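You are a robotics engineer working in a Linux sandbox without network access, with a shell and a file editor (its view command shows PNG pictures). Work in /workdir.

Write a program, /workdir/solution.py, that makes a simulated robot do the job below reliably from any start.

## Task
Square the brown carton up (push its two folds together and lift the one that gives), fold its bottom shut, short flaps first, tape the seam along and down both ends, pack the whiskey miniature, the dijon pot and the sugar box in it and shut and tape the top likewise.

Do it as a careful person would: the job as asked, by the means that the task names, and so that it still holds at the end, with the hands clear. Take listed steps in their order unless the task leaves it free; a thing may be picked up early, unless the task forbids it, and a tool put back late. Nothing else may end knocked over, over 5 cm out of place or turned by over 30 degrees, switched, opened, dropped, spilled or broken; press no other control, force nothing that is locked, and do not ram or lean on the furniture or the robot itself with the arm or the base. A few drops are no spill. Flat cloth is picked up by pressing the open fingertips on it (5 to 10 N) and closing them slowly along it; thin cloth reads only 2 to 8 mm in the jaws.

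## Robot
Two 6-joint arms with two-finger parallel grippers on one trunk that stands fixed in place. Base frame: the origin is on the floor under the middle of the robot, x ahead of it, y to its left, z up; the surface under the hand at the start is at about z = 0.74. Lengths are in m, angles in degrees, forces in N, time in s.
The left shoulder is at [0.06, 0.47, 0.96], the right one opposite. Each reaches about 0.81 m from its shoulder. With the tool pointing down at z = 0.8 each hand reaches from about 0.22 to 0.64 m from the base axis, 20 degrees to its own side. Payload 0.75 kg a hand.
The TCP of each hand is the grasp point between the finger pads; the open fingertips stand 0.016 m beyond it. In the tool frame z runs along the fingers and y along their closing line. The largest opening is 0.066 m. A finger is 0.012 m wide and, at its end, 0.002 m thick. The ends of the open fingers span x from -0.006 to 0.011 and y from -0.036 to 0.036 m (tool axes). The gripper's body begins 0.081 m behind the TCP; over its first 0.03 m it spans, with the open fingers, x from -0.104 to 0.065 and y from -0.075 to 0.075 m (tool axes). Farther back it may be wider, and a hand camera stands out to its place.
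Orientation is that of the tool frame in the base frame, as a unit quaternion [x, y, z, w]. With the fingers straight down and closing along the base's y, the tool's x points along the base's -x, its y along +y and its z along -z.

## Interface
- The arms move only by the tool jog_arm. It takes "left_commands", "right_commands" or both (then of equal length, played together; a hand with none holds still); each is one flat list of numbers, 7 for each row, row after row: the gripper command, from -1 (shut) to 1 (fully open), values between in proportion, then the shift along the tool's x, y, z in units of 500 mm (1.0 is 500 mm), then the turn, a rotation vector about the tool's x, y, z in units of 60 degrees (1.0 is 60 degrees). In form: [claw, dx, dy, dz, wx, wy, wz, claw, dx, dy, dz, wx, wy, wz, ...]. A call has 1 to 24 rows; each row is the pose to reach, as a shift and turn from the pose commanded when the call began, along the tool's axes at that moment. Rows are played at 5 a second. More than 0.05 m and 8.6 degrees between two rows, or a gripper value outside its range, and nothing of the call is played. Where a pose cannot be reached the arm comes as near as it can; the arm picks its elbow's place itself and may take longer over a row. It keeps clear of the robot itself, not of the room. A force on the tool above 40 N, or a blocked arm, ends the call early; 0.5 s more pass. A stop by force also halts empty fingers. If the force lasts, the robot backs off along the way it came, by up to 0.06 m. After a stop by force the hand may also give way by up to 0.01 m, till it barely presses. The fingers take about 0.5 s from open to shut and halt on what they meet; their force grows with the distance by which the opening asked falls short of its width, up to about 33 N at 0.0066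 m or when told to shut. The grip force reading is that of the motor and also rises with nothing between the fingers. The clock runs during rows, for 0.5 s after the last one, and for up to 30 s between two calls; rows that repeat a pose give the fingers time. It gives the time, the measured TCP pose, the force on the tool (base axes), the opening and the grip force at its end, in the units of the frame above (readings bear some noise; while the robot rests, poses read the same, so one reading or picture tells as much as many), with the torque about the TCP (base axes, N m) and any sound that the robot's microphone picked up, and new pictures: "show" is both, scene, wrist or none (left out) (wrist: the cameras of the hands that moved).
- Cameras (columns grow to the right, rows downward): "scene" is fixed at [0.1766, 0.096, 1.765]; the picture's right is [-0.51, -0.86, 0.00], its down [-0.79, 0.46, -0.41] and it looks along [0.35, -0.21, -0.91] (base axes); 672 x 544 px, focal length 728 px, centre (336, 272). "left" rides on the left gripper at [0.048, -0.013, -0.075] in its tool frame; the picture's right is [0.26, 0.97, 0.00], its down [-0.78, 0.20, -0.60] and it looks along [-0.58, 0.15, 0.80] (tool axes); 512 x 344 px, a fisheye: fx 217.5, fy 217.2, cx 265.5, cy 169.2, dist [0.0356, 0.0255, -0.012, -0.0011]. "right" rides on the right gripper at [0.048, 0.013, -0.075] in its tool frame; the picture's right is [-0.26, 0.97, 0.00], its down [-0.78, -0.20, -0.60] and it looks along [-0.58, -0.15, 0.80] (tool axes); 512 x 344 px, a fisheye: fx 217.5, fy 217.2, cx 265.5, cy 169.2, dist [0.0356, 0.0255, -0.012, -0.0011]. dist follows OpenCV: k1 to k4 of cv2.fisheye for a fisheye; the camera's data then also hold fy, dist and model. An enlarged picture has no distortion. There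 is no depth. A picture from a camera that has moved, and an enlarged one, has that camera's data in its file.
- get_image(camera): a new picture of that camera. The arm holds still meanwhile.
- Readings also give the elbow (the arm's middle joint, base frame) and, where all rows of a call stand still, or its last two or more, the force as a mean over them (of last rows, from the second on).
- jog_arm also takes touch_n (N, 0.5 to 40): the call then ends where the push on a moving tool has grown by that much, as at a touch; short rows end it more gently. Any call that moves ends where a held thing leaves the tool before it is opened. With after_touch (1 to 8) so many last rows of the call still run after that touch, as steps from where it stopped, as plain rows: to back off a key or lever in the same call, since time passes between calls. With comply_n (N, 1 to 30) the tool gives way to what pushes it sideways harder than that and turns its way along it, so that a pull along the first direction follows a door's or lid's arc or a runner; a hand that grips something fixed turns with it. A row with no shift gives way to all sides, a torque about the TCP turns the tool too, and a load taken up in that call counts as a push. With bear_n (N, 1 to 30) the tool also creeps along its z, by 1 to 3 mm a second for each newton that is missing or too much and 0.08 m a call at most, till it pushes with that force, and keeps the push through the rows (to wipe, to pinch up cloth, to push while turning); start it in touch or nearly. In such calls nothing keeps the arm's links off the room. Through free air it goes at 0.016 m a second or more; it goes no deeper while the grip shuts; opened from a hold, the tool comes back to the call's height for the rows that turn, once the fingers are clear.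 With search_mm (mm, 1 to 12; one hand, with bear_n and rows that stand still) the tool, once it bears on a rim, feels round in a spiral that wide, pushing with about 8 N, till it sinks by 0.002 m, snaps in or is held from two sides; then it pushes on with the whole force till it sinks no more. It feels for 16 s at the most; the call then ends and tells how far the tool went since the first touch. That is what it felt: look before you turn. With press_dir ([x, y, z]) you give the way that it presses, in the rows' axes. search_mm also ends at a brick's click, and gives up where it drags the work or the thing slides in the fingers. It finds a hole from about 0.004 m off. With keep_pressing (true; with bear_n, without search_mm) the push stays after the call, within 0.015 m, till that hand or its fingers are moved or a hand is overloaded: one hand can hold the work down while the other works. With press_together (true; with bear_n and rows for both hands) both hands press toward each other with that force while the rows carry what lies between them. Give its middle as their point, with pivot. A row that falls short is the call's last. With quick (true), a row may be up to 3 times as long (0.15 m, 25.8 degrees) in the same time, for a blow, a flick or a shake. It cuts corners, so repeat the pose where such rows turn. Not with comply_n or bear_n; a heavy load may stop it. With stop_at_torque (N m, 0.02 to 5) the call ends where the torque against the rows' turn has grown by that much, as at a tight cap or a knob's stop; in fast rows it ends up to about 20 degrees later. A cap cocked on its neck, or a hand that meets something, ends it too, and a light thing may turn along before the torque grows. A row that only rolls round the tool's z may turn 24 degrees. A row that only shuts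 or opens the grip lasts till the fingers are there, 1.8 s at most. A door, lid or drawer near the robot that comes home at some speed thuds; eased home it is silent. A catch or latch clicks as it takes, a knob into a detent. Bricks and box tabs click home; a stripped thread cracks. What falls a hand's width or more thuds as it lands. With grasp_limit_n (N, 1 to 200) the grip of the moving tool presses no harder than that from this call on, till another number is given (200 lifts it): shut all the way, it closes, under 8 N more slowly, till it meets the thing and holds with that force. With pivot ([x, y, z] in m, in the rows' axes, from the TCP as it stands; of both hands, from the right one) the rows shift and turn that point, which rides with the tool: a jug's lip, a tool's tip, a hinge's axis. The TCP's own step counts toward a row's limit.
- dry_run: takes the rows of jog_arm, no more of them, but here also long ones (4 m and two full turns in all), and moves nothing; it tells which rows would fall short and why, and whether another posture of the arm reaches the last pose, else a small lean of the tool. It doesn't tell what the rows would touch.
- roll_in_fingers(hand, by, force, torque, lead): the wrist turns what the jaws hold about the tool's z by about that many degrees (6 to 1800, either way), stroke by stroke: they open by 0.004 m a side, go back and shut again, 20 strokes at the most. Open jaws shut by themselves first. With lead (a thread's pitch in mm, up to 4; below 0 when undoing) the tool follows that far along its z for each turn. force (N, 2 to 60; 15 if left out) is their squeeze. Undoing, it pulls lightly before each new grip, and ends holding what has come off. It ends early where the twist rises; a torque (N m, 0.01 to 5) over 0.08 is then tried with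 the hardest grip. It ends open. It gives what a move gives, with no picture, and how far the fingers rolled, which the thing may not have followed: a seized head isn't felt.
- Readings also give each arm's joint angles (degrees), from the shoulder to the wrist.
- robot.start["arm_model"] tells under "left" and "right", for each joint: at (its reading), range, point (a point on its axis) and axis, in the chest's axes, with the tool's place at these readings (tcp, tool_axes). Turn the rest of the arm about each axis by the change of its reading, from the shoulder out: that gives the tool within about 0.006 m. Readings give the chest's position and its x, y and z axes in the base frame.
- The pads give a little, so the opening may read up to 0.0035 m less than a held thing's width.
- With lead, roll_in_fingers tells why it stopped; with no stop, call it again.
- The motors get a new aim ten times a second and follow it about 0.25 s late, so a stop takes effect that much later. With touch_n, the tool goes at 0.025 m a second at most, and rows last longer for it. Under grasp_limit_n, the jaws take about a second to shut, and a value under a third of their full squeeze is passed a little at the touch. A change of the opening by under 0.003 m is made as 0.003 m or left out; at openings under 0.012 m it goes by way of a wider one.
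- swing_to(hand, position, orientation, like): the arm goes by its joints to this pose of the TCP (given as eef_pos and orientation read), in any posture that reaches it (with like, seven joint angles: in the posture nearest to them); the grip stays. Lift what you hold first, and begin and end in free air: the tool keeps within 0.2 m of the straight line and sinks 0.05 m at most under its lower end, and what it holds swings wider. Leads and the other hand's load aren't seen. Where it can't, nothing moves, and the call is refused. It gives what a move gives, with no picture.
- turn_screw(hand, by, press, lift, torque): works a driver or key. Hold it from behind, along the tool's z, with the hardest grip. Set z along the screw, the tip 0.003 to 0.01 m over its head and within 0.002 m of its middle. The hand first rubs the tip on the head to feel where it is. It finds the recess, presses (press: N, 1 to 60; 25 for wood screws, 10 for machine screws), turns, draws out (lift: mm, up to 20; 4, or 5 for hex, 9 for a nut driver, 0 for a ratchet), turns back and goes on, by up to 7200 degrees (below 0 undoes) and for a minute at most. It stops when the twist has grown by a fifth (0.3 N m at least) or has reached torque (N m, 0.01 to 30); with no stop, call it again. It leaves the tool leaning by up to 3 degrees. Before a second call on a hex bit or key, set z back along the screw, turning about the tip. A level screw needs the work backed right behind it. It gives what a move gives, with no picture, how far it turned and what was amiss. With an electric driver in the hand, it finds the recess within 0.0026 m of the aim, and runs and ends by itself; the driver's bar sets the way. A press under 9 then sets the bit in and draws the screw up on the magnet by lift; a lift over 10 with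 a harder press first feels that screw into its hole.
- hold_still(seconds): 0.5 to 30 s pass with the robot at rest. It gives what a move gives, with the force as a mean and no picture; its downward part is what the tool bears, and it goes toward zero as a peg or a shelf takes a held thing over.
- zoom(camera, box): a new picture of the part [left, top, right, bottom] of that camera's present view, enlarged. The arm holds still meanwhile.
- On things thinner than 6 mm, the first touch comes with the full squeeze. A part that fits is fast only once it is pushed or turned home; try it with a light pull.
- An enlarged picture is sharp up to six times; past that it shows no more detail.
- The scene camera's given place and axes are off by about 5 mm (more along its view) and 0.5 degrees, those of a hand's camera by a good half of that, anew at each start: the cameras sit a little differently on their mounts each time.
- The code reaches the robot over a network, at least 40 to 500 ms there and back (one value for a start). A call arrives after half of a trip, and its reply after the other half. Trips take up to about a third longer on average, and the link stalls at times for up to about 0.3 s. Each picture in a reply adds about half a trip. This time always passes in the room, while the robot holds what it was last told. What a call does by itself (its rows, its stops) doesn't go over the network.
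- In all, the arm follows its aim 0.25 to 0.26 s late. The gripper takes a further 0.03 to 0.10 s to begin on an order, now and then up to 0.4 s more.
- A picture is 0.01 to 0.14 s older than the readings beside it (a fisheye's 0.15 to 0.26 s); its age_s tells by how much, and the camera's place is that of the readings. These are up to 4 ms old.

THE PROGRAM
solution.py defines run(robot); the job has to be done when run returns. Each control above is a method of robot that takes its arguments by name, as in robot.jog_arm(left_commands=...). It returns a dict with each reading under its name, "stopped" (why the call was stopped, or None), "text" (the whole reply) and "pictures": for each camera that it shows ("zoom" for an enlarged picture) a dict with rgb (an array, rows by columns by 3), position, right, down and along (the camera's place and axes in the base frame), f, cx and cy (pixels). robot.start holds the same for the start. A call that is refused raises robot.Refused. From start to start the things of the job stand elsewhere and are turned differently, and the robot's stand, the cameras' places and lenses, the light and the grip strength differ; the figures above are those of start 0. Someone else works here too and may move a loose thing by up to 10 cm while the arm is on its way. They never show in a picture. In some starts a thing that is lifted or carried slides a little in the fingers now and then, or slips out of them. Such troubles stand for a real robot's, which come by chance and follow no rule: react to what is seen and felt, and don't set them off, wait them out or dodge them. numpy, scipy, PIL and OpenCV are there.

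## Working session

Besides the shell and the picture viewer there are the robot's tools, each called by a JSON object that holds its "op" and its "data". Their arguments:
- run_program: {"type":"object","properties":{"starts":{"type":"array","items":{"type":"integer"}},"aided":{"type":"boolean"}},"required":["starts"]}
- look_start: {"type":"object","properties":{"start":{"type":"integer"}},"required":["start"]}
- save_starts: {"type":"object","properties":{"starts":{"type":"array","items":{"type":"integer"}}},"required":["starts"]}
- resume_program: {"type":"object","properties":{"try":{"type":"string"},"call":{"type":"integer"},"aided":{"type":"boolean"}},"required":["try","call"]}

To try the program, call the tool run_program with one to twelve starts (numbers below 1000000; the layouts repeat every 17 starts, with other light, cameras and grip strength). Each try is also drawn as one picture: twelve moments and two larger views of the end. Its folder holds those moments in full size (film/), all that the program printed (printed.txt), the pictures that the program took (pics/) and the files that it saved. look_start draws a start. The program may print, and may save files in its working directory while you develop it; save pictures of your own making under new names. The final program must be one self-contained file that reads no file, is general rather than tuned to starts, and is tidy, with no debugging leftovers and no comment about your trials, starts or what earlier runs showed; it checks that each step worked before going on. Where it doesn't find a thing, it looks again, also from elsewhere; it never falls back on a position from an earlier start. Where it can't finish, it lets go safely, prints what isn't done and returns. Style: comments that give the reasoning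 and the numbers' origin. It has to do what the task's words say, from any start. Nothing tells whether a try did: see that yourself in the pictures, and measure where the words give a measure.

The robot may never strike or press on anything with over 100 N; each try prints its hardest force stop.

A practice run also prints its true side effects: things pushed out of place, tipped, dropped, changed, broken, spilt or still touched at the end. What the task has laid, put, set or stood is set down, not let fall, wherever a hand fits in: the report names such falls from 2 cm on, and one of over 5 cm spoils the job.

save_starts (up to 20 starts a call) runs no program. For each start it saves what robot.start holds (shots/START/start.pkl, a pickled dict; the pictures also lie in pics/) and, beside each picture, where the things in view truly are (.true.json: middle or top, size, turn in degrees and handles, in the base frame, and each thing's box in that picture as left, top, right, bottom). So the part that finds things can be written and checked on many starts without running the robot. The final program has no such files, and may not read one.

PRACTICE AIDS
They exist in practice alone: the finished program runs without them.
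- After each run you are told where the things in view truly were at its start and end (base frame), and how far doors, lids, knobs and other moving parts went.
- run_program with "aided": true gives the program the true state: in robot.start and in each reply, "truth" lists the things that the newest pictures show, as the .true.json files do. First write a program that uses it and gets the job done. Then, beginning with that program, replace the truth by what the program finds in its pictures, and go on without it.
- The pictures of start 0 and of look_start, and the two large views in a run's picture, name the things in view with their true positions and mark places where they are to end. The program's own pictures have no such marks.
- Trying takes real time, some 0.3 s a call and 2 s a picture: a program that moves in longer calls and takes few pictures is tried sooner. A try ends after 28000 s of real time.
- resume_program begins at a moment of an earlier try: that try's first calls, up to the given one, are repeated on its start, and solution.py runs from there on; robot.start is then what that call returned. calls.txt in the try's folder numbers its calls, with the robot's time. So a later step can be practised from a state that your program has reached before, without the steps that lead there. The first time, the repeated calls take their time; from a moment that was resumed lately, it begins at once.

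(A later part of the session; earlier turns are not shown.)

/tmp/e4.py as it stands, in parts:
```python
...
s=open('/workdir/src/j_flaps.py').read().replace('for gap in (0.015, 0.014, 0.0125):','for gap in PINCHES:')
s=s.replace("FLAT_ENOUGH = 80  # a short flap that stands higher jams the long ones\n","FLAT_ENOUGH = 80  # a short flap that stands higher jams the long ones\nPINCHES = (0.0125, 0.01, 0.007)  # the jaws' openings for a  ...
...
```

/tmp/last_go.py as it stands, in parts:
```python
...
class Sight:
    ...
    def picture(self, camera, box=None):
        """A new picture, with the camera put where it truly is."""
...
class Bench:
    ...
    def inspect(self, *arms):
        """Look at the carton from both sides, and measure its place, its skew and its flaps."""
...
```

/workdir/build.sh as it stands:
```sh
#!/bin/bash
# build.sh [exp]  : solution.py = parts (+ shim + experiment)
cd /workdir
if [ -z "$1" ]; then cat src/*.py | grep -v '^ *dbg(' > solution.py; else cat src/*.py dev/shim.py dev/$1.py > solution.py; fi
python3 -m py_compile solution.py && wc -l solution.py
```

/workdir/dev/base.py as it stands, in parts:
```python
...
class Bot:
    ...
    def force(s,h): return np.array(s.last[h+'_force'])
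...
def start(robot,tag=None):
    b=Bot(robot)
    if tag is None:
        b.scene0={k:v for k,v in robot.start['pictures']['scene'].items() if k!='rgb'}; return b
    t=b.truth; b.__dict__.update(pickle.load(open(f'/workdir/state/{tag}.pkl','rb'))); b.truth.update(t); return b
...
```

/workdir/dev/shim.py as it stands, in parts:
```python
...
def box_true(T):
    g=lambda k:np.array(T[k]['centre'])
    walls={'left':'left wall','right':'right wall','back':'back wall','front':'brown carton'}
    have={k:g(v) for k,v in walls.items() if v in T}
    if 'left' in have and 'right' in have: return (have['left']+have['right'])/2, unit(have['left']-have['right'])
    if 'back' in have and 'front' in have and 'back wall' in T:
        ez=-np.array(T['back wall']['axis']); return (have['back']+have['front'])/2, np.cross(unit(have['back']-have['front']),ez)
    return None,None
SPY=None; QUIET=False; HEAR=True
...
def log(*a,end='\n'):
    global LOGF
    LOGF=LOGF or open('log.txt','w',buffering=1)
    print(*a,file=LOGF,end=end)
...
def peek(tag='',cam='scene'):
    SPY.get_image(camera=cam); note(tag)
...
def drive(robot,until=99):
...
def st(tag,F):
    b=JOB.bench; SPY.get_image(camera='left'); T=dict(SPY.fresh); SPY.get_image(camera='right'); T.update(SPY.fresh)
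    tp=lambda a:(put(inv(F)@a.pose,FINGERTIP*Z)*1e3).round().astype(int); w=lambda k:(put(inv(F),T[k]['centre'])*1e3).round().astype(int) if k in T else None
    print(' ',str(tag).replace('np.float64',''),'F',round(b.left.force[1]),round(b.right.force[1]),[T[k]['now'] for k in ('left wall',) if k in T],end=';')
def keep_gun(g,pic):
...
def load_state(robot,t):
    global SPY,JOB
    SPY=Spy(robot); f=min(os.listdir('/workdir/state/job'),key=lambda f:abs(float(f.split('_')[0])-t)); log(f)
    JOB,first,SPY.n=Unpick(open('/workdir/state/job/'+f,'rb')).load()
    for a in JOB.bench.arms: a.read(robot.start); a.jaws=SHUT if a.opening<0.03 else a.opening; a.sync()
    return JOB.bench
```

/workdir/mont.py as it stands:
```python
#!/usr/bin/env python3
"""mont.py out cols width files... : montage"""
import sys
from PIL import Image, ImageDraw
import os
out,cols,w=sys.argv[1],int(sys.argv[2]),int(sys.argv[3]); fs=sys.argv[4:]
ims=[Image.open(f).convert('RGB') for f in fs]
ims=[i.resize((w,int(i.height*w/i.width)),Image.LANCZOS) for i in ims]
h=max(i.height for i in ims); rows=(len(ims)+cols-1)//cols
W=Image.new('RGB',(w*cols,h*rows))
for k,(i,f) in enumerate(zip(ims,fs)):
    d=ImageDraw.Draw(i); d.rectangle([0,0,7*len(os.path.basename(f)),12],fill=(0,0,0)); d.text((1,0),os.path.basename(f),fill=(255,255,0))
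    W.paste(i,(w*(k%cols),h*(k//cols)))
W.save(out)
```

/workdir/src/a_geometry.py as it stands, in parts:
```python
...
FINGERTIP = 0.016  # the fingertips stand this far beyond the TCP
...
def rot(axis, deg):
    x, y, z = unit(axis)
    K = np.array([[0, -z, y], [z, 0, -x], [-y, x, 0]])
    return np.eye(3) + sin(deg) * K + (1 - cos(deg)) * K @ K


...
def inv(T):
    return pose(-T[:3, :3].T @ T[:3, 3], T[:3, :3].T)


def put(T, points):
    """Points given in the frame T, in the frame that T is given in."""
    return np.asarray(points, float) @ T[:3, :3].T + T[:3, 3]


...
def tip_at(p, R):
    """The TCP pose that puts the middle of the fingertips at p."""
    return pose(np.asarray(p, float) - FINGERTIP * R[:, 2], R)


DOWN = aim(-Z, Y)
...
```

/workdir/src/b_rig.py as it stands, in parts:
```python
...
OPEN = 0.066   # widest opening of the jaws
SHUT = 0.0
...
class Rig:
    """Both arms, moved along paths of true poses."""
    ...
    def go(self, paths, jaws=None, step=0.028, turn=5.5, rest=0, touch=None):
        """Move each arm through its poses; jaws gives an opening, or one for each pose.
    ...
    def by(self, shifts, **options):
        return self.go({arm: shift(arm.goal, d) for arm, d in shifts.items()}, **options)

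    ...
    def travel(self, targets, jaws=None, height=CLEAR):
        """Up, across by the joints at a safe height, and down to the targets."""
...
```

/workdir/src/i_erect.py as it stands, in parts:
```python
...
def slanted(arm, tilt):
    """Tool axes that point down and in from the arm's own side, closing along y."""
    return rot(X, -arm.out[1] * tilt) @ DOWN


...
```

```bash
cd /workdir; sed -n '/^D10/,$p' runs/115_start14/log.txt | sed -E 's/np.float64//g; s/ (back|front|left|right)[BW]=-?[0-9]+//g' | grep -v '^  File\|^    ' | cut -c1-200; echo ======; sed -n '/^D1#/,$p' runs/115_start16/log.txt | sed -E 's/np.float64//g; s/ (back|front|left|right)[BT]=-?[0-9]+//g' | cut -c1-200 | head -70
```

```text
D10#668 t=1099
  inspect l0.76 r0.77 s0.80 skew -2 [0, -45, -54, -54] # 688 true [ 0.37  -0.044  0.804] yaw 5.3 err [-0. -2.  2.] 0.1 backT=-55 frontT=-55 leftT=-0 rightT=-46
  inspect r0.67 s0.60 skew -1 [39, 114, -57, -54] # 702 true [ 0.363 -0.046  0.804] yaw 4.2 err [ 1. -2.  2.] 0.4 backT=-55 frontT=-55 leftT=40 rightT=111
  inspect r0.68 s0.62 skew -2 [90, 111, -57, -54] # 721 true [ 0.362 -0.047  0.804] yaw 3.9 err [-0. -2.  2.] 0.4 backT=-55 frontT=-55 leftT=90 rightT=111
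  inspect l0.81 r0.84 s0.88 skew -2 [88, 88, 42, 45] # 753 true [ 0.362 -0.048  0.804] yaw 7.2 err [-0. -1.  0.] -2.7 backT=44 frontT=46 leftT=90 rightT=90
D11#754 t=1255
  gun 1.16 -5 # 787
  heard 791 rip
  pry 17.0 -1.2 0.0248 # 791
  heard 792 snap, rip, rip
  gun 1.23 -7 # 795
  heard 796 rip
  settle 0.005 # 797 true [-6  0  4] [ 0 -3 -1] est [-5  0  0] [ 0 -4  0] roller err [-2  0  2] o 0.0218
  heard 798 rip, rip
  heard 802 rip, rip, rip
  heard 803 rip
  heard 807 rip
  pry -20.0 1.05 0.0267 # 808
  heard 809 rip
  heard 810 snap, rip, snap
  inspect l0.21! r0.19! s0.13! l0.30! r0.27! s0.20! l0.15! r0.24! s0.31! skew -2 [88, 88, 90, 90] # 852 true [0.482 0.24  0.918] yaw -8.4 err [ 131. -152. -114.] 8.8 backT=89 frontT=90 rightT=90
  TROUBLE the carton is not to be seen as it should be     ('taping the top', lambda: tape_seam(bench, self.gun)),
<run_path>.Trouble: the carton is not to be seen as it should be
 # 852
  inspect l0.22! r0.40! s0.23! l0.30! r0.34! s0.44! l0.32! r0.28! s0.29! skew -2 [88, 88, 90, 90] # 897 true [0.609 0.114 0.955] yaw -8.6 err [  92. -370. -151.] 5.0 backT=88 frontT=90 leftT=90 rightT
  TROUBLE the carton is not to be seen as it should be recent call last):
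<run_path>.Trouble: the carton is not to be seen as it should be
 # 897
  [stop] 916 stopped in row 3 (left hand): the force on the tool passed its limit at 40 N (the readings are from after the stop); the
  inspect l0.20! r0.25! s0.32! skew -2 [88, 88, 90, 90] # 916 true [0.566 0.048 0.916] yaw -10.3 err [ 136. -305. -111.] 6.8 backT=88 frontT=90 leftT=90 rightT=90
  TROUBLE stopped in row 3 (left hand): the force on the tool passed its limit at 40 N (the readings are from after the stop); the commanded pose is now the measured one ^^^^^^^^^^^^^^^^^^^^^^^^^^^^^^
<run_path>.Trouble: stopped in row 3 (left hand): the force on the tool passed its limit at 40 N (the readings are from after the stop); the commanded pose is now the measured one
 # 916
  [stop] 918 stopped in row 6 (left hand): the force on the tool passed its limit at 40 N (the readings are from after the stop); the
  [stop] 920 stopped in row 4 (left hand): the force on the tool passed its limit at 40 N (the readings are from after the stop); the
   # 921 true [0.542 0.112 0.861] yaw -10.7 err [ 160. -369.  -57.] 7.1 backT=88 frontT=90 leftT=90 rightT=90
======
D1#177 t=296
  [stop] 192 stopped in row 2 (right hand): the force on the tool passed its limit at 40 N (the readings are from after the stop); th
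  TROUBLE stopped in row 2 (right hand): the force on the tool passed its limit at 40 N (the readings are from after the stop); the commanded pose is now the measured one ^^^^^^^^^^^^^^^^^^^^^^^^^^^^^
  File "solution.py", line 420, in by
    return self.go({arm: shift(arm.goal, d) for arm, d in shifts.items()}, **options)
           ~~~~~~~^^^^^^^^^^^^^^^^^^^^^^^^^^^^^^^^^^^^^^^^^^^^^^^^^^^^^^^^^^^^^^^^^^^
  File "solution.py", line 408, in go
    raise Trouble(why or short.group(0))
<run_path>.Trouble: stopped in row 2 (right hand): the force on the tool passed its limit at 40 N (the readings are from after the stop); the commanded pose is now the measured one
 # 192
  inspect l0.70 r0.73 s0.85 skew 0 [0, 0, 0, 0] # 231  backW=178 leftW=2
  zero -2.5 [-7.  7.  9.] # 241
  zero -2.5 [-12.  -8.  22.] # 243
  set [(0.7), (0.7)] [(0.9), (9.7)] # 247
  touch [(0.9), (9.4)] 17 -6 # 248
  lift 9 -0.3 [-8. 19. 11.] [ -6. -16.  -7.] # 249
  lift 14 -1.3 [-6. 20. 10.] [ -5. -17.  -8.] # 250
  lift 19 -3.6 [-6. 19. 10.] [ -6. -18.  -6.] # 251
  lift 24 -6.1 [-5. 20. 12.] [ -6. -19.  -4.] # 252
  lift 29 -9.9 [-4. 19. 11.] [ -6. -18.  -2.] # 253
  up [-4. 15.  7.] [-11. -17.   8.] # 254
  over # 256 true [ 0.37  -0.072  0.892] yaw 74.8 err [  -8.  -38. -140.] -87.5 backW=45 leftW=135
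  over [-2. 18. -8.] [ -9. -16.   5.] None # 256
  let go # 261 true [ 0.354 -0.09   0.825] yaw 75.2 err [  9. -20. -73.] -87.9 backW=95 leftW=85 rightW=85
  None # 261
  inspect l0.80 r0.70 s0.77 skew 5 [0, 0, 3, 0] # 274 true [ 0.354 -0.09   0.825] yaw 75.2 err [ 8. -1.  0.] 0.4 backW=95 leftW=85 rightW=85
D2#275 t=459
  TROUBLE the right hand cannot reach [ 0.32 -0.24  0.84] ows
    new = {arm: arm.row(blend(path[i], path[i + 1], t), np.interp(t, [0, 1], widths[arm][i:i + 2]),
                ~~~~~~~^^^^^^^^^^^^^^^^^^^^^^^^^^^^^^^^^^^^^^^^^^^^^^^^^^^^^^^^^^^^^^^^^^^^^^^^^^^^
                        rows[arm][-1]) for arm, path in paths.items()}
                        ^^^^^^^^^^^^^^
  File "solution.py", line 323, in row
    raise Trouble(f'the {self.name} hand cannot reach {goal[:3, 3].round(2)}')
<run_path>.Trouble: the right hand cannot reach [ 0.32 -0.24  0.84]
 # 282
  inspect l0.79 r0.70 s0.78 skew 5 [0, 0, 3, 0] # 298 true [ 0.354 -0.09   0.825] yaw 75.2 err [ 9. -1. -0.] 0.4 backW=95 leftW=85 rightW=85
  TROUBLE the right hand cannot reach [ 0.32 -0.24  0.84] ows
    new = {arm: arm.row(blend(path[i], path[i + 1], t), np.interp(t, [0, 1], widths[arm][i:i + 2]),
                ~~~~~~~^^^^^^^^^^^^^^^^^^^^^^^^^^^^^^^^^^^^^^^^^^^^^^^^^^^^^^^^^^^^^^^^^^^^^^^^^^^^
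                        rows[arm][-1]) for arm, path in paths.items()}
                        ^^^^^^^^^^^^^^
  File "solution.py", line 323, in row
    raise Trouble(f'the {self.name} hand cannot reach {goal[:3, 3].round(2)}')
<run_path>.Trouble: the right hand cannot reach [ 0.32 -0.24  0.84]
 # 305
  inspect l0.80 r0.70 s0.74 skew 5 [0, 0, 3, 0] # 321 true [ 0.354 -0.09   0.825] yaw 75.2 err [ 8. -2. -0.] 0.3 backW=95 leftW=85 rightW=85
  TROUBLE the right hand cannot reach [ 0.32 -0.24  0.84] ows
    new = {arm: arm.row(blend(path[i], path[i + 1], t), np.interp(t, [0, 1], widths[arm][i:i + 2]),
                ~~~~~~~^^^^^^^^^^^^^^^^^^^^^^^^^^^^^^^^^^^^^^^^^^^^^^^^^^^^^^^^^^^^^^^^^^^^^^^^^^^^
                        rows[arm][-1]) for arm, path in paths.items()}
                        ^^^^^^^^^^^^^^
  File "solution.py", line 323, in row
    raise Trouble(f'the {self.name} hand cannot reach {goal[:3, 3].round(2)}')
<run_path>.Trouble: the right hand cannot reach [ 0.32 -0.24  0.84]
 # 328
   # 336  
```

View /workdir/runs/115_start14/film.png

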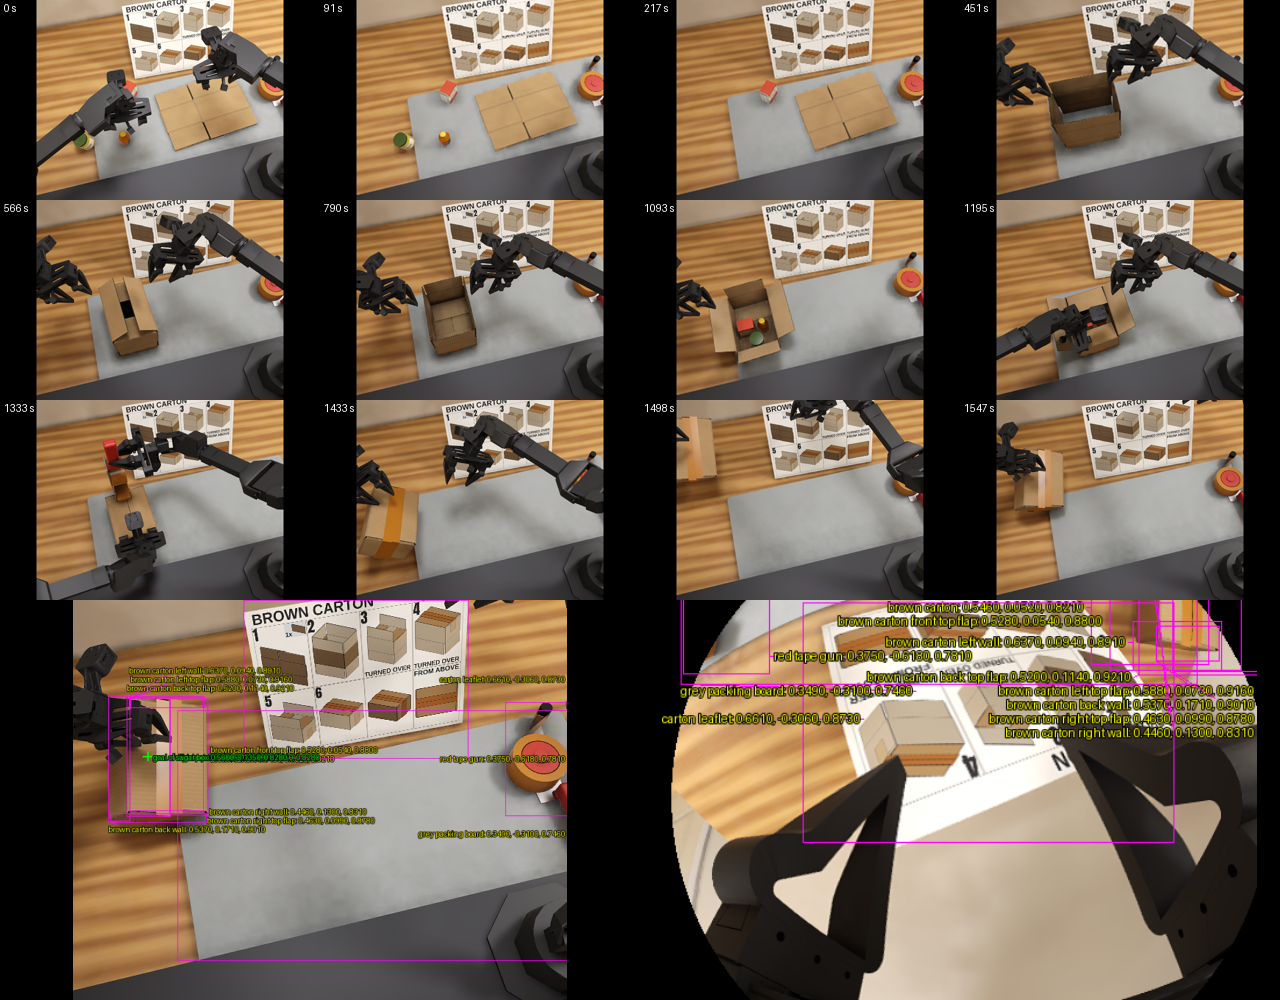

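```bash
cd /workdir && ls runs/115_start14/pics | grep png | tail -32 | tr '\n' ' '; sed -n '796,830p' runs/115_start14/calls.txt | tr '\n' ';' | sed 's/ s jog_arm//g'; python3 mont.py v/a.png 2 600 $(ls runs/115_start14/pics/*left.png | tail -7 | head -2) runs/115_start14/film/09*.png $(ls runs/115_start14/pics/*right.png | tail -7 | head -1)
```

```text
848_scene.png 877_left.png 878_right.png 879_scene.png 880_left.png 887_scene.png 893_left.png 894_right.png 895_scene.png 896_left.png 901_left.png 902_right.png 903_scene.png 904_left.png 919_left.png 920_right.png 921_scene.png 922_left.png 928_scene.png 936_left.png 937_right.png 938_scene.png 939_left.png 946_left.png 947_right.png 948_scene.png 949_left.png 963_left.png 964_right.png 965_scene.png 966_left.png 973_scene.png 796 1332.4;797 1332.6 s get_image;798 1336.9;799 1338.7;800 1343.2;801 1345.2;802 1349.5;803 1353.7;804 1358.2;805 1359.0;806 1359.9;807 1361.9;808 1363.1;809 1364.9;810 1370.2;811 1375.0;812 1378.1;813 1380.3;814 1381.5;815 1384.8;816 1389.5;817 1394.2;818 1398.8;819 1400.4;820 1401.7;821 1403.3;822 1407.6;823 1408.5;824 1409.3;825 1409.4 s get_image;826 1409.7 s get_image;827 1409.8 s get_image;828 1412.1 s get_image;829 1413.0;830 1417.4;
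```

View /workdir/v/a.png

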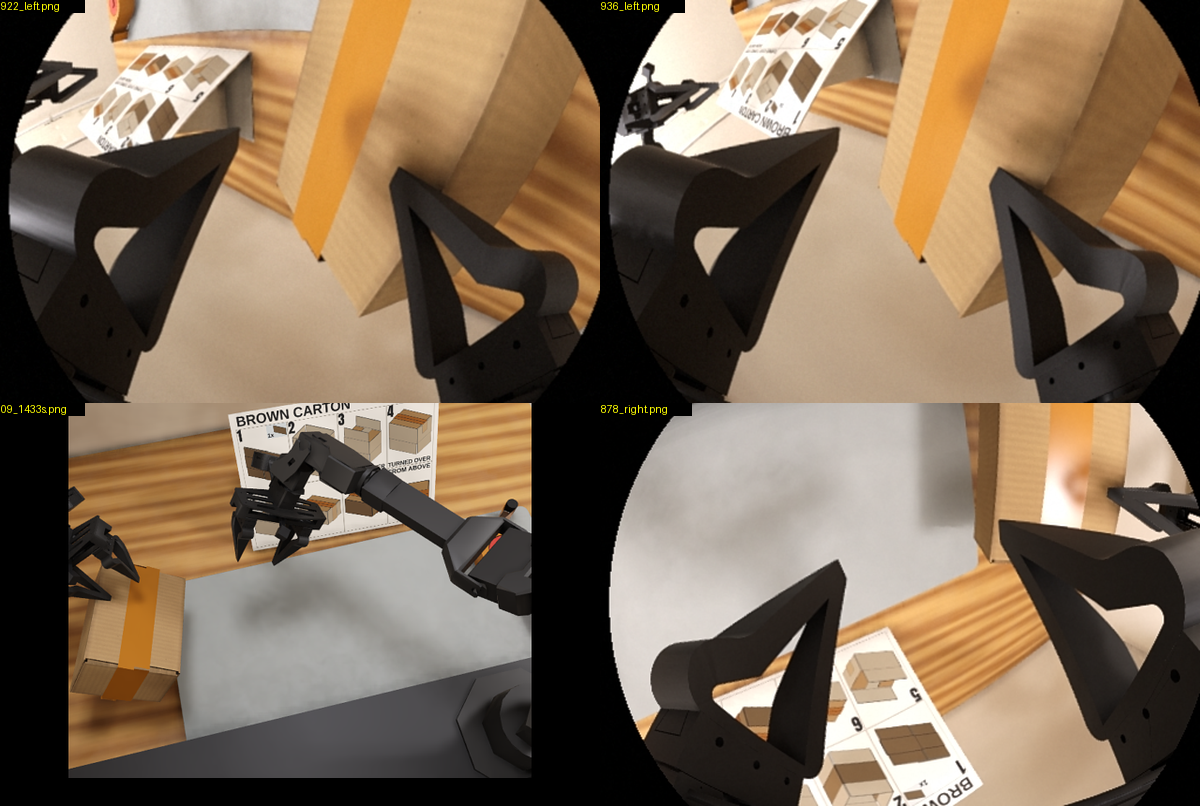

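```bash
cd /workdir && cat > dev/exp.py <<'E'
_call=Rig.call
def call(s,control,**k):
    r=_call(s,control,**k)
    if control=='jog_arm' and 785<SPY.n<816:
        a=s.left; top=JOB.bench.top; T=inv(top)@a.pose
        log(SPY.n,'tip',(put(T,FINGERTIP*Z)*1e3).round(),'z',T[:3,2].round(2),'F',a.force.round(),'R',s.right.force.round(),a.opening)
    if SPY.n>=815: peek(); raise KeyError
    return r
Rig.call=call
def run(robot):
    try: drive(robot)
    except KeyError: pass
E
./build.sh exp
```

```text
2372 solution.py
```

{"op": "resume_program", "data": {"try": "115_start14", "call": 754, "aided": true}}

```text
start 14: the program ran to its end; ended at 1397 s after 62 calls; force stops 0; side effects: parcel gun is still touched; picture: runs/116_start14/film.png
truly, at the start (base frame, m): brown carton middle [0.36, -0.263, 0.754], turned -85.0 degrees; whiskey miniature middle [0.314, -0.007, 0.792], turned 22.0 degrees; brown carton inside top [0.316, -0.267, 0.825], turned -85.0 degrees; dijon pot middle [0.338, 0.137, 0.778], turned -74.0 degrees; sugar box middle [0.49, -0.057, 0.791], turned -41.0 degrees; brown carton back wall middle [0.373, -0.402, 0.763], turned to 178.0 degrees (shut 90.0, open 0.0); grey packing board middle [0.349, -0.31, 0.746], turned -89.0 degrees; brown carton back bottom flap middle [0.287, -0.41, 0.763], turned to 0.0 degrees (shut 90.0, open 0.0); brown carton left wall middle [0.357, -0.233, 0.76], turned to 2.0 degrees (shut 90.0, open 0.0); brown carton front bottom flap middle [0.274, -0.271, 0.754], turned to 0.0 degrees (shut 90.0, open 0.0); brown carton left bottom flap middle [0.275, -0.241, 0.76], turned to 0.0 degrees (shut 90.0, open 0.0); brown carton back top flap middle [0.459, -0.394, 0.763],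 turned to 0.0 degrees (shut 90.0, open 0.0); brown carton left top flap middle [0.439, -0.225, 0.76], turned to 0.0 degrees (shut 90.0, open 0.0); brown carton front top flap middle [0.446, -0.255, 0.754], turned to 0.0 degrees (shut 90.0, open 0.0); carton leaflet middle [0.661, -0.306, 0.873], turned -92.0 degrees; red tape gun middle [0.352, -0.625, 0.781], turned 1.0 degrees
truly, at the end (base frame, m): brown carton middle [0.373, -0.117, 0.804], turned -174.0 degrees; brown carton back top flap middle [0.356, -0.01, 0.855], turned to 90.2 degrees (shut 90.0, open 0.0); brown carton back wall middle [0.353, 0.025, 0.804], turned to 92.7 degrees (shut 90.0, open 0.0); red tape gun middle [0.379, -0.618, 0.787], turned 1.0 degrees; brown carton left top flap middle [0.429, -0.041, 0.851], turned to 90.3 degrees (shut 90.0, open 0.0); brown carton right top flap middle [0.297, -0.051, 0.851], turned to 89.9 degrees (shut 90.0, open 0.0); brown carton front top flap middle [0.37, -0.081, 0.855], turned to 90.2 degrees (shut 90.0, open 0.0); brown carton left wall middle [0.464, -0.035, 0.804], turned to 87.3 degrees (shut 90.0, open 0.0); brown carton right wall middle [0.262, -0.056, 0.804], turned to 87.3 degrees (shut 90.0, open 0.0); grey packing board middle [0.349, -0.31, 0.746], turned -89.0 degrees
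truly, parts that move: brown carton back wall turns from 90 (shut) to 0 (open) degrees: 178 at the start, 45 to 178 on the way, 92.7 at the end; brown carton back bottom flap turns from 90 (shut) to 0 (open) degrees: 0 at the start, 0 to 90.4 on the way, 90 at the end; brown carton left wall turns from 90 (shut) to 0 (open) degrees: 2 at the start, 2 to 135.1 on the way, 87.3 at the end; brown carton front bottom flap turns from 90 (shut) to 0 (open) degrees: 0 at the start, -0.3 to 90.4 on the way, 90 at the end; brown carton left bottom flap turns from 90 (shut) to 0 (open) degrees: 0 at the start, 0 to 159.5 on the way, 89.7 at the end; brown carton back top flap turns from 90 (shut) to 0 (open) degrees: 0 at the start, -109.1 to 90.4 on the way, 90.2 at the end; brown carton left top flap turns from 90 (shut) to 0 (open) degrees: 0 at the start, -0.4 to 163.8 on the way, 90.3 at the end; brown carton front top flap turns from 90 (shut) to 0 (open) degrees: 0 at the start, -109.2 to 90.4 on the way, 90.2 at the end
```

```bash
cd /workdir && sed -E 's/np.float64//g; s/ (back|front|left|right)[BW]=-?[0-9]+//g' runs/116_start14/log.txt | cut -c1-160
```

```text
  gun 1.18 -5 # 786
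787 tip [-65.  -7.   8.] z [ 0.67 -0.03 -0.75] F [-3. -3. 23.] R [ 3.  2. -2.] 0.066
788 tip [-65.  -7.   8.] z [ 0.67 -0.03 -0.75] F [-3. -3. 22.] R [16.  8. -9.] 0.066
789 tip [-65.  -7.   8.] z [ 0.67 -0.03 -0.74] F [-2. -2. 23.] R [ 16.   8. -10.] 0.066
  heard 790 rip, snap, rip
790 tip [-65.  -7.   8.] z [ 0.67 -0.03 -0.74] F [-2. -1. 22.] R [20.  7. -8.] 0.066
  pry 17.0 -1.2 0.0248 # 790
  heard 791 rip
791 tip [-65.  -7.   8.] z [ 0.67 -0.03 -0.74] F [-2. -2. 21.] R [-15.  -5.  -4.] 0.066
792 tip [-65.  -7.   8.] z [ 0.67 -0.03 -0.74] F [-1. -0. 22.] R [15.  7. -5.] 0.066
793 tip [-65.  -7.   8.] z [ 0.67 -0.03 -0.74] F [-2.  1. 22.] R [ 5.  3. -2.] 0.066
  gun 1.24 -7 # 794
  heard 795 rip
795 tip [-65.  -7.   8.] z [ 0.67 -0.03 -0.74] F [-2. -1. 20.] R [3. 1. 6.] 0.066
  settle 0.005 # 796 true [-6  1  5] [ 0 -2 -1] est [-5  0  0] [ 0 -4  0] roller err [-2  1  2] o 0.0218
  heard 797 rip, rip
797 tip [-65.  -8.   7.] z [ 0.67 -0.04 -0.74] F [-2.  1. 21.] R [11.  4.  2.] 0.066
798 tip [-68.  -1.  21.] z [ 0.64 -0.   -0.77] F [-0. -0. -6.] R [10.  4.  2.] 0.0657
799 tip [18. 52. 21.] z [-0.   -0.81 -0.59] F [-7.  7.  3.] R [8. 3. 0.] 0.0
800 tip [20. 46.  2.] z [ 0.01 -0.83 -0.56] F [-2.  4. 18.] R [7. 3. 2.] 0.0
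  heard 801 rip, rip, rip
801 tip [20. 46.  2.] z [ 0.01 -0.83 -0.56] F [-2.  2. 18.] R [10.  5.  3.] 0.0
  heard 802 rip
802 tip [20. 45.  2.] z [ 0.01 -0.83 -0.55] F [-1.  2. 18.] R [10.  8. -8.] 0.0
803 tip [20. 45.  2.] z [ 0.01 -0.83 -0.55] F [-0.  1. 18.] R [2. 2. 4.] 0.0
804 tip [20. 45.  2.] z [ 0.01 -0.83 -0.55] F [-1.  2. 18.] R [  2.  10. -13.] 0.0
  heard 805 rip
805 tip [20. 45.  2.] z [ 0.01 -0.83 -0.55] F [ 1.  2. 17.] R [-10.  -9.   1.] 0.0
  pry -17.0 0.94 0.0257 # 805
  heard 806 rip, snap, rip
806 tip [20. 45.  2.] z [ 0.01 -0.83 -0.55] F [ 1.  1. 17.] R [-2.  2.  3.] 0.0
  heard 807 snap
807 tip [21. 45.  2.] z [ 0.01 -0.83 -0.55] F [ 0.  1. 16.] R [ -7.  -2. -11.] 0.0
808 tip [21. 45.  2.] z [ 0.01 -0.83 -0.55] F [ 0.  1. 18.] R [  1.   1. -12.] 0.0
809 tip [21. 45.  2.] z [ 0.01 -0.83 -0.55] F [-0.  1. 18.] R [-7. -6. -6.] 0.0
810 tip [21. 45.  2.] z [ 0.01 -0.83 -0.55] F [ 1.  1. 17.] R [-9.  1. -6.] 0.0
811 tip [17. 70. 31.] z [ 0.   -0.81 -0.59] F [ 7. -8. -4.] R [-6.  1. -5.] 0.0
812 tip [17. 72. 30.] z [-0.   -0.81 -0.59] F [ 6. -6. -5.] R [ 1. -2. -0.] 0.0
813 tip [16. 72. 31.] z [-0.   -0.81 -0.59] F [ 4. -4. -5.] R [-10.   0.   3.] 0.0
814 tip [16. 72. 32.] z [-0.   -0.81 -0.59] F [ 4. -4. -5.] R [ 9. -0.  1.] 0.0
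815 tip [16. 72. 33.] z [ 0.   -0.81 -0.59] F [ 4. -3. -4.] R [ 2. -1.  4.] 0.0
   # 816 true [ 0.363 -0.046  0.804] yaw 5.9 err [-1. -3.  0.] -1.5 backT=90 frontT=90 leftT=90 rightT=90
```

```bash
cd /workdir && cat > dev/exp.py <<'E'
def show(b,tag):
    a=b.left; T=inv(b.top)@a.pose
    SPY.get_image(camera='scene'); c,ex=box_true(SPY.fresh)
    log(tag,'tip',(put(T,FINGERTIP*Z)*1e3).round(),'z',T[:3,2].round(2),'F',a.force.round(),a.opening,'carton',c,{k:(t['centre'],t['now']) for k,t in SPY.fresh.items() if 'back top' in k or 'back wall' in k})
def run(robot):
    b=load_state(robot,1255); rig=b.rig
    show(b,'start'); cv2.imwrite('l0.png',b.sight.picture('left')['rgb'][...,::-1])
    for i in range(5):
        rig.by({b.left:0.01*Z+0.004*Y},step=0.005); show(b,i)
    cv2.imwrite('l1.png',b.sight.picture('left')['rgb'][...,::-1])
E
./build.sh exp
```

```text
2370 solution.py
```

{"op": "resume_program", "data": {"try": "115_start14", "call": 813, "aided": true}}

```text
start 14: the program ran to its end; ended at 1388 s after 13 calls; force stops 0; side effects: parcel back top is still touched; parcel gun is still touched; picture: runs/117_start14/film.png
truly, at the start (base frame, m): brown carton middle [0.36, -0.263, 0.754], turned -85.0 degrees; whiskey miniature middle [0.314, -0.007, 0.792], turned 22.0 degrees; brown carton inside top [0.316, -0.267, 0.825], turned -85.0 degrees; dijon pot middle [0.338, 0.137, 0.778], turned -74.0 degrees; sugar box middle [0.49, -0.057, 0.791], turned -41.0 degrees; brown carton back wall middle [0.373, -0.402, 0.763], turned to 178.0 degrees (shut 90.0, open 0.0); grey packing board middle [0.349, -0.31, 0.746], turned -89.0 degrees; brown carton back bottom flap middle [0.287, -0.41, 0.763], turned to 0.0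 degrees (shut 90.0, open 0.0); brown carton left wall middle [0.357, -0.233, 0.76], turned to 2.0 degrees (shut 90.0, open 0.0); brown carton front bottom flap middle [0.274, -0.271, 0.754], turned to 0.0 degrees (shut 90.0, open 0.0); brown carton left bottom flap middle [0.275, -0.241, 0.76], turned to 0.0 degrees (shut 90.0, open 0.0); brown carton back top flap middle [0.459, -0.394, 0.763], turned to 0.0 degrees (shut 90.0, open 0.0); brown carton left top flap middle [0.439, -0.225, 0.76], turned to 0.0 degrees (shut 90.0, open 0.0); brown carton front top flap middle [0.446, -0.255, 0.754], turned to 0.0 degrees (shut 90.0, open 0.0); carton leaflet middle [0.661, -0.306, 0.873], turned -92.0 degrees; red tape gun middle [0.352, -0.625, 0.781], turned 1.0 degrees
truly, at the end (base frame, m): brown carton middle [0.364, -0.094, 0.804], turned -177.0 degrees; brown carton back top flap middle [0.351, 0.013, 0.855], turned to 90.3 degrees (shut 90.0, open 0.0); brown carton back wall middle [0.349, 0.049, 0.804], turned to 92.7 degrees (shut 90.0, open 0.0); brown carton left top flap middle [0.422, -0.02, 0.851], turned to 90.2 degrees (shut 90.0, open 0.0); red tape gun middle [0.348, -0.244, 1.059], turned 12.0 degrees; brown carton front top flap middle [0.361, -0.058, 0.855], turned to 90.2 degrees (shut 90.0, open 0.0); brown carton right top flap middle [0.29, -0.025, 0.851], turned to 90.0 degrees (shut 90.0, open 0.0); brown carton left wall middle [0.458, -0.016, 0.804], turned to 87.3 degrees (shut 90.0, open 0.0); brown carton right wall middle [0.254, -0.028, 0.804], turned to 87.3 degrees (shut 90.0, open 0.0); grey packing board middle [0.349, -0.31, 0.746], turned -89.0 degrees; carton leaflet middle [0.661, -0.306, 0.873], turned -92.0 degrees
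truly, parts that move: brown carton back wall turns from 90 (shut) to 0 (open) degrees: 178 at the start, 92.7 to 178 on the way, 92.7 at the end; brown carton back bottom flap turns from 90 (shut) to 0 (open) degrees: 0 at the start, 0 to 0 on the way, 0 at the end; brown carton left wall turns from 90 (shut) to 0 (open) degrees: 2 at the start, 2 to 87.3 on the way, 87.3 at the end; brown carton front bottom flap turns from 90 (shut) to 0 (open) degrees: 0 at the start, 0 to 90 on the way, 90 at the end; brown carton left bottom flap turns from 90 (shut) to 0 (open) degrees: 0 at the start, 0 to 89.7 on the way, 89.7 at the end; brown carton back top flap turns from 90 (shut) to 0 (open) degrees: 0 at the start, 0 to 90.4 on the way, 90.3 at the end; brown carton left top flap turns from 90 (shut) to 0 (open) degrees: 0 at the start, 0 to 90.4 on the way, 90.2 at the end; brown carton front top flap turns from 90 (shut) to 0 (open) degrees: 0 at the start, 0 to 90.3 on the way, 90.2 at the end
```

```bash
cd /workdir; sed -E 's/np.float64//g; s/ (back|front|left|right)[BW]=-?[0-9]+//g' runs/117_start14/log.txt | cut -c1-220; python3 mont.py v/a.png 2 512 runs/117_start14/l0.png runs/117_start14/l1.png
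```

```text
1255.3_0.3522_-0.1624.pkl
start tip [23. 47.  1.] z [ 0.01 -0.83 -0.56] F [-0.  1. 16.] 0.0 carton [ 0.365 -0.05   0.804] {'back top flap': ([0.359, -0.014, 0.855], 90.3), 'back wall': ([0.356, 0.021, 0.804], 92.7)}
0 tip [23. 49.  1.] z [ 0.01 -0.82 -0.57] F [  7. -12.   9.] 0.0 carton [ 0.365 -0.048  0.806] {'back top flap': ([0.359, -0.012, 0.855], 90.3), 'back wall': ([0.356, 0.023, 0.804], 92.7)}
1 tip [21. 56.  1.] z [ 0.   -0.81 -0.58] F [  9. -11.   3.] 0.0 carton [ 0.363 -0.041  0.804] {'back top flap': ([0.357, -0.005, 0.855], 90.3), 'back wall': ([0.354, 0.03, 0.804], 92.7)}
2 tip [20. 61.  1.] z [-0.   -0.8  -0.59] F [  7. -11.  -0.] 0.0 carton [ 0.36  -0.035  0.804] {'back top flap': ([0.354, 0.0, 0.855], 90.3), 'back wall': ([0.352, 0.036, 0.804], 92.7)}
3 tip [18. 68.  1.] z [-0.01 -0.79 -0.61] F [  7. -10.  -6.] 0.0 carton [ 0.358 -0.029  0.804] {'back top flap': ([0.352, 0.007, 0.855], 90.3), 'back wall': ([0.35, 0.043, 0.804], 92.7)}
4 tip [17. 74.  1.] z [-0.02 -0.78 -0.62] F [  8.  -9. -10.] 0.0 carton [ 0.356 -0.022  0.804] {'back top flap': ([0.351, 0.013, 0.855], 90.3), 'back wall': ([0.349, 0.049, 0.804], 92.7)}
```

View /workdir/v/a.png

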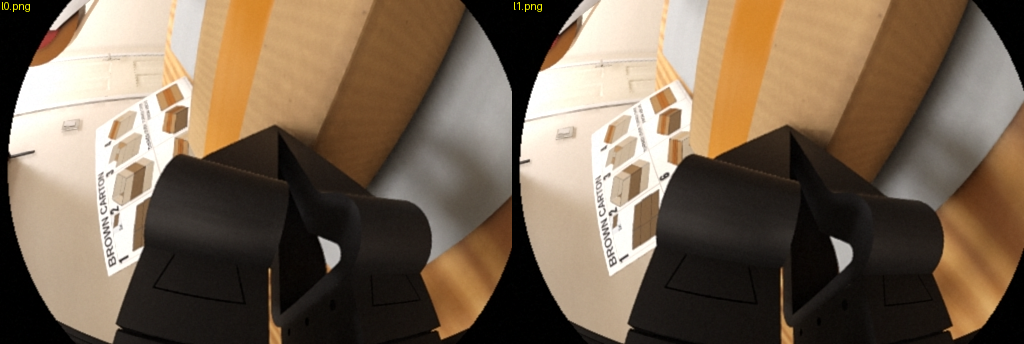

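```bash
cd /workdir && grep "^D13" runs/115_start15/log.txt; cat > dev/exp.py <<'E'
def run(robot):
    b=load_state(robot,robot.start['time_s']); rig=b.rig; l,r=b.left,b.right
    def tipz(a): return (put(inv(b.top)@a.pose,FINGERTIP*Z)*1e3).round()
    def free():
        at=lambda w: b.top@tip_at([0.0,-0.04,w],rot(Z,90)@rot(Y,-35)@DOWN)
        rig.go({l:at_l(0.0)},step=0.006)
        rig.travel({r:at(0.03)},{r:OPEN}); rig.go({r:at(-0.025)},step=0.006); log('  right holds',r.force.round(),tipz(r))
        for w in (0.02,0.035,0.05,0.065,0.08):
            rig.go({l:at_l(w)},step=0.006); log('  pull',w,tipz(l),l.force.round(),tipz(r),r.force.round())
            if tipz(l)[2]>w*1e3-8: break
        rig.go({r:at(0.04)},step=0.008); b.inspect()
    for name,R,jaws,c in (('two54',rot(Z,-90)@rot(Y,-54)@DOWN,OPEN,0.008),('one42',slanted(l,42),SHUT,0.002),('one54',slanted(l,54),SHUT,0.002)):
        for d in (0.02,0.028,0.036,0.044):
            top=b.top; at_l=lambda w: top@tip_at([0.02,0.052,w+c],R)
            if d==0.02 or was: rig.travel({l:at_l(0.02)},{l:jaws})
            was=False
            try: rig.go({l:at_l(-d)},step=0.006,rest=2)
            except Trouble as e: log('stop')
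            F,z=l.force.round(),tipz(l)
            rig.go({l:at_l(0.018)},step=0.006,rest=1)
            log(name,d,F,z,'->',tipz(l),l.force.round())
            if tipz(l)[2]<c*1e3+9: was=True; free(); break
E
./build.sh exp
```

```text
D13#874 t=1409
2382 solution.py
```

{"op": "resume_program", "data": {"try": "115_start15", "call": 874, "aided": true}}

```text
start 15: the program crashed; ended at 1515 s after 47 calls; force stops 0; side effects: parcel back top is still touched; parcel front top is still touched; picture: runs/118_start15/film.png
truly, at the start (base frame, m): brown carton middle [0.37, -0.114, 0.754], turned -90.0 degrees; whiskey miniature middle [0.381, 0.102, 0.792], turned -163.0 degrees; brown carton inside top [0.325, -0.114, 0.825], turned -90.0 degrees; dijon pot middle [0.406, 0.03, 0.785], turned 80.0 degrees; sugar box middle [0.528, 0.006, 0.791], turned 3.0 degrees; brown carton left wall middle [0.37, -0.084, 0.76], turned to 2.0 degrees (shut 90.0, open 0.0); brown carton left bottom flap middle [0.288, -0.084, 0.76], turned to 0.0 degrees (shut 90.0, open 0.0); brown carton left top flap middle [0.453, -0.084, 0.76], turned to 0.0 degrees (shut 90.0, open 0.0); brown carton front bottom flap middle [0.284, -0.114, 0.754], turned to 0.0 degrees (shut 90.0, open 0.0); brown carton front top flap middle [0.456, -0.114, 0.754], turned to 0.0 degrees (shut 90.0, open 0.0); brown carton back wall middle [0.37, -0.254, 0.763], turned to 178.0 degrees (shut 90.0, open 0.0); brown carton back bottom flap middle [0.284, -0.254, 0.763], turned to 0.0 degrees (shut 90.0, open 0.0); brown carton back top flap middle [0.457, -0.254, 0.763], turned to 0.0 degrees (shut 90.0, open 0.0); grey packing board middle [0.395, -0.184, 0.746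], turned -90.0 degrees; red tape gun middle [0.394, -0.499, 0.781], turned 0.0 degrees
truly, at the end (base frame, m): brown carton middle [0.421, -0.129, 0.804], turned -179.0 degrees; whiskey miniature middle [0.416, -0.092, 0.795], turned -165.0 degrees; brown carton inside top [0.42, -0.057, 0.76], turned -179.0 degrees; dijon pot middle [0.359, -0.058, 0.792], turned 71.0 degrees; sugar box middle [0.414, -0.026, 0.795], turned 91.0 degrees; brown carton front top flap middle [0.42, -0.093, 0.855], turned to 90.1 degrees (shut 90.0, open 0.0); brown carton back top flap middle [0.413, -0.021, 0.855], turned to 90.0 degrees (shut 90.0, open 0.0); brown carton back wall middle [0.412, 0.015, 0.804], turned to 92.7 degrees (shut 90.0, open 0.0); brown carton right top flap middle [0.35, -0.057, 0.851], turned to 89.8 degrees (shut 90.0, open 0.0); brown carton left top flap middle [0.483, -0.057, 0.849], turned to 92.7 degrees (shut 90.0, open 0.0); brown carton back bottom flap middle [0.413, -0.021, 0.754], turned to 90.0 degrees (shut 90.0, open 0.0); brown carton front bottom flap middle [0.42, -0.093, 0.754], turned to 90.0 degrees (shut 90.0, open 0.0); brown carton left wall middle [0.518, -0.055, 0.804], turned to 87.3 degrees (shut 90.0, open 0.0); brown carton right wall middle [0.315, -0.059, 0.804], turned to 87.3 degrees (shut 90.0, open 0.0); brown carton left bottom flap middle [0.483, -0.057, 0.758], turned to 91.0 degrees (shut 90.0, open 0.0); grey packing board middle [0.395, -0.185, 0.746], turned -90.0 degrees
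truly, parts that move: brown carton left wall turns from 90 (shut) to 0 (open) degrees: 2 at the start, 2 to 135 on the way, 87.3 at the end; brown carton left bottom flap turns from 90 (shut) to 0 (open) degrees: 0 at the start, 0 to 167.4 on the way, 91 at the end; brown carton left top flap turns from 90 (shut) to 0 (open) degrees: 0 at the start, -0.2 to 166.7 on the way, 92.7 at the end; brown carton front bottom flap turns from 90 (shut) to 0 (open) degrees: 0 at the start, -0.1 to 90.5 on the way, 90 at the end; brown carton front top flap turns from 90 (shut) to 0 (open) degrees: 0 at the start, -110.3 to 90.4 on the way, 90.1 at the end; brown carton back wall turns from 90 (shut) to 0 (open) degrees: 178 at the start, 45 to 178 on the way, 92.7 at the end; brown carton back bottom flap turns from 90 (shut) to 0 (open) degrees: 0 at the start, 0 to 90.4 on the way, 90 at the end; brown carton back top flap turns from 90 (shut) to 0 (open) degrees: 0 at the start, -109.1 to 90.4 on the way, 90 at the end
[stop] 921 Traceback (most recent call last):
  File "<frozen runpy>", line 203, in _run_module_as_main
  File "<frozen runpy>", line 88, in _run_code
  File "solution.py", line 2382, in run
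    if tipz(l)[2]<c*1e3+9: was=True; free(); break
                                     ~~~~^^
  File "solution.py", line 2369, in free
    rig.go({l:at_l(w)},step=0.006); log('  pull',w,tipz(l),l.force.round(),tipz(r),r.force.round())
    ~~~~~~^^^^^^^^^^^^^^^^^^^^^^^^
  File "solution.py", line 408, in go
    raise Trouble(why or short.group(0))
<run_path>.Trouble: stopped in row 3 (left hand): the arm was blocked; the commanded pose is now the measured one
```

```bash
cd /workdir; sed -E 's/np.float64//g; s/ (back|front|left|right)[BW]=-?[0-9]+//g' runs/118_start15/log.txt | cut -c1-220
```

```text
1409.0_0.2750_-0.7212.pkl
two54 0.02 [ 2.  1. 12.] [24. 49.  4.] -> [21. 52. 27.] [-0.  0. -5.]
two54 0.028 [-4.  4. 18.] [26. 46.  4.] -> [20. 52. 25.] [-2.  1. -7.]
two54 0.036 [ 0. -0. 22.] [26. 44.  4.] -> [21. 50. 25.] [-2.  2. -6.]
two54 0.044 [-7.  6. 26.] [26. 44.  4.] -> [19. 52. 24.] [-3.  1. -5.]
one42 0.02 [-4.  7. 15.] [21. 49. -3.] -> [19. 49. 21.] [-0. -0. -5.]
one42 0.028 [ 2.  3. 18.] [22. 46. -3.] -> [17. 50. 18.] [-2.  2. -6.]
one42 0.036 [-1.  5. 23.] [24. 43. -3.] -> [18. 49. 20.] [-2.  1. -5.]
one42 0.044 [-1.  7. 27.] [25. 43. -3.] -> [17. 52. 20.] [-2.  2. -6.]
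one54 0.02 [-8.  8. 16.] [20. 49. -2.] -> [18. 53. 20.] [-1. -1. -6.]
one54 0.028 [-11.  13.  21.] [21. 49. -3.] -> [18. 52. 21.] [ 1.  0. -6.]
one54 0.036 [-10.  12.  23.] [21. 48. -3.] -> [17. 54. 11.] [ 1.  1. -9.]
one54 0.044 [-14.  17.  28.] [23. 45. -3.] -> [17. 53. 10.] [ -2.  -0. -10.]
  right holds [ -6. -11.  31.] [  4. -35.   2.]
  pull 0.02 [19. 58. -4.] [  4.  -6. -19.] [  5. -33.   3.] [-5. -6. 27.]
  pull 0.035 [18. 59. -4.] [ 12. -13. -23.] [  5. -32.   3.] [-5. -5. 26.]
  [stop] 921 stopped in row 3 (left hand): the arm was blocked; the commanded pose is now the measured one
```

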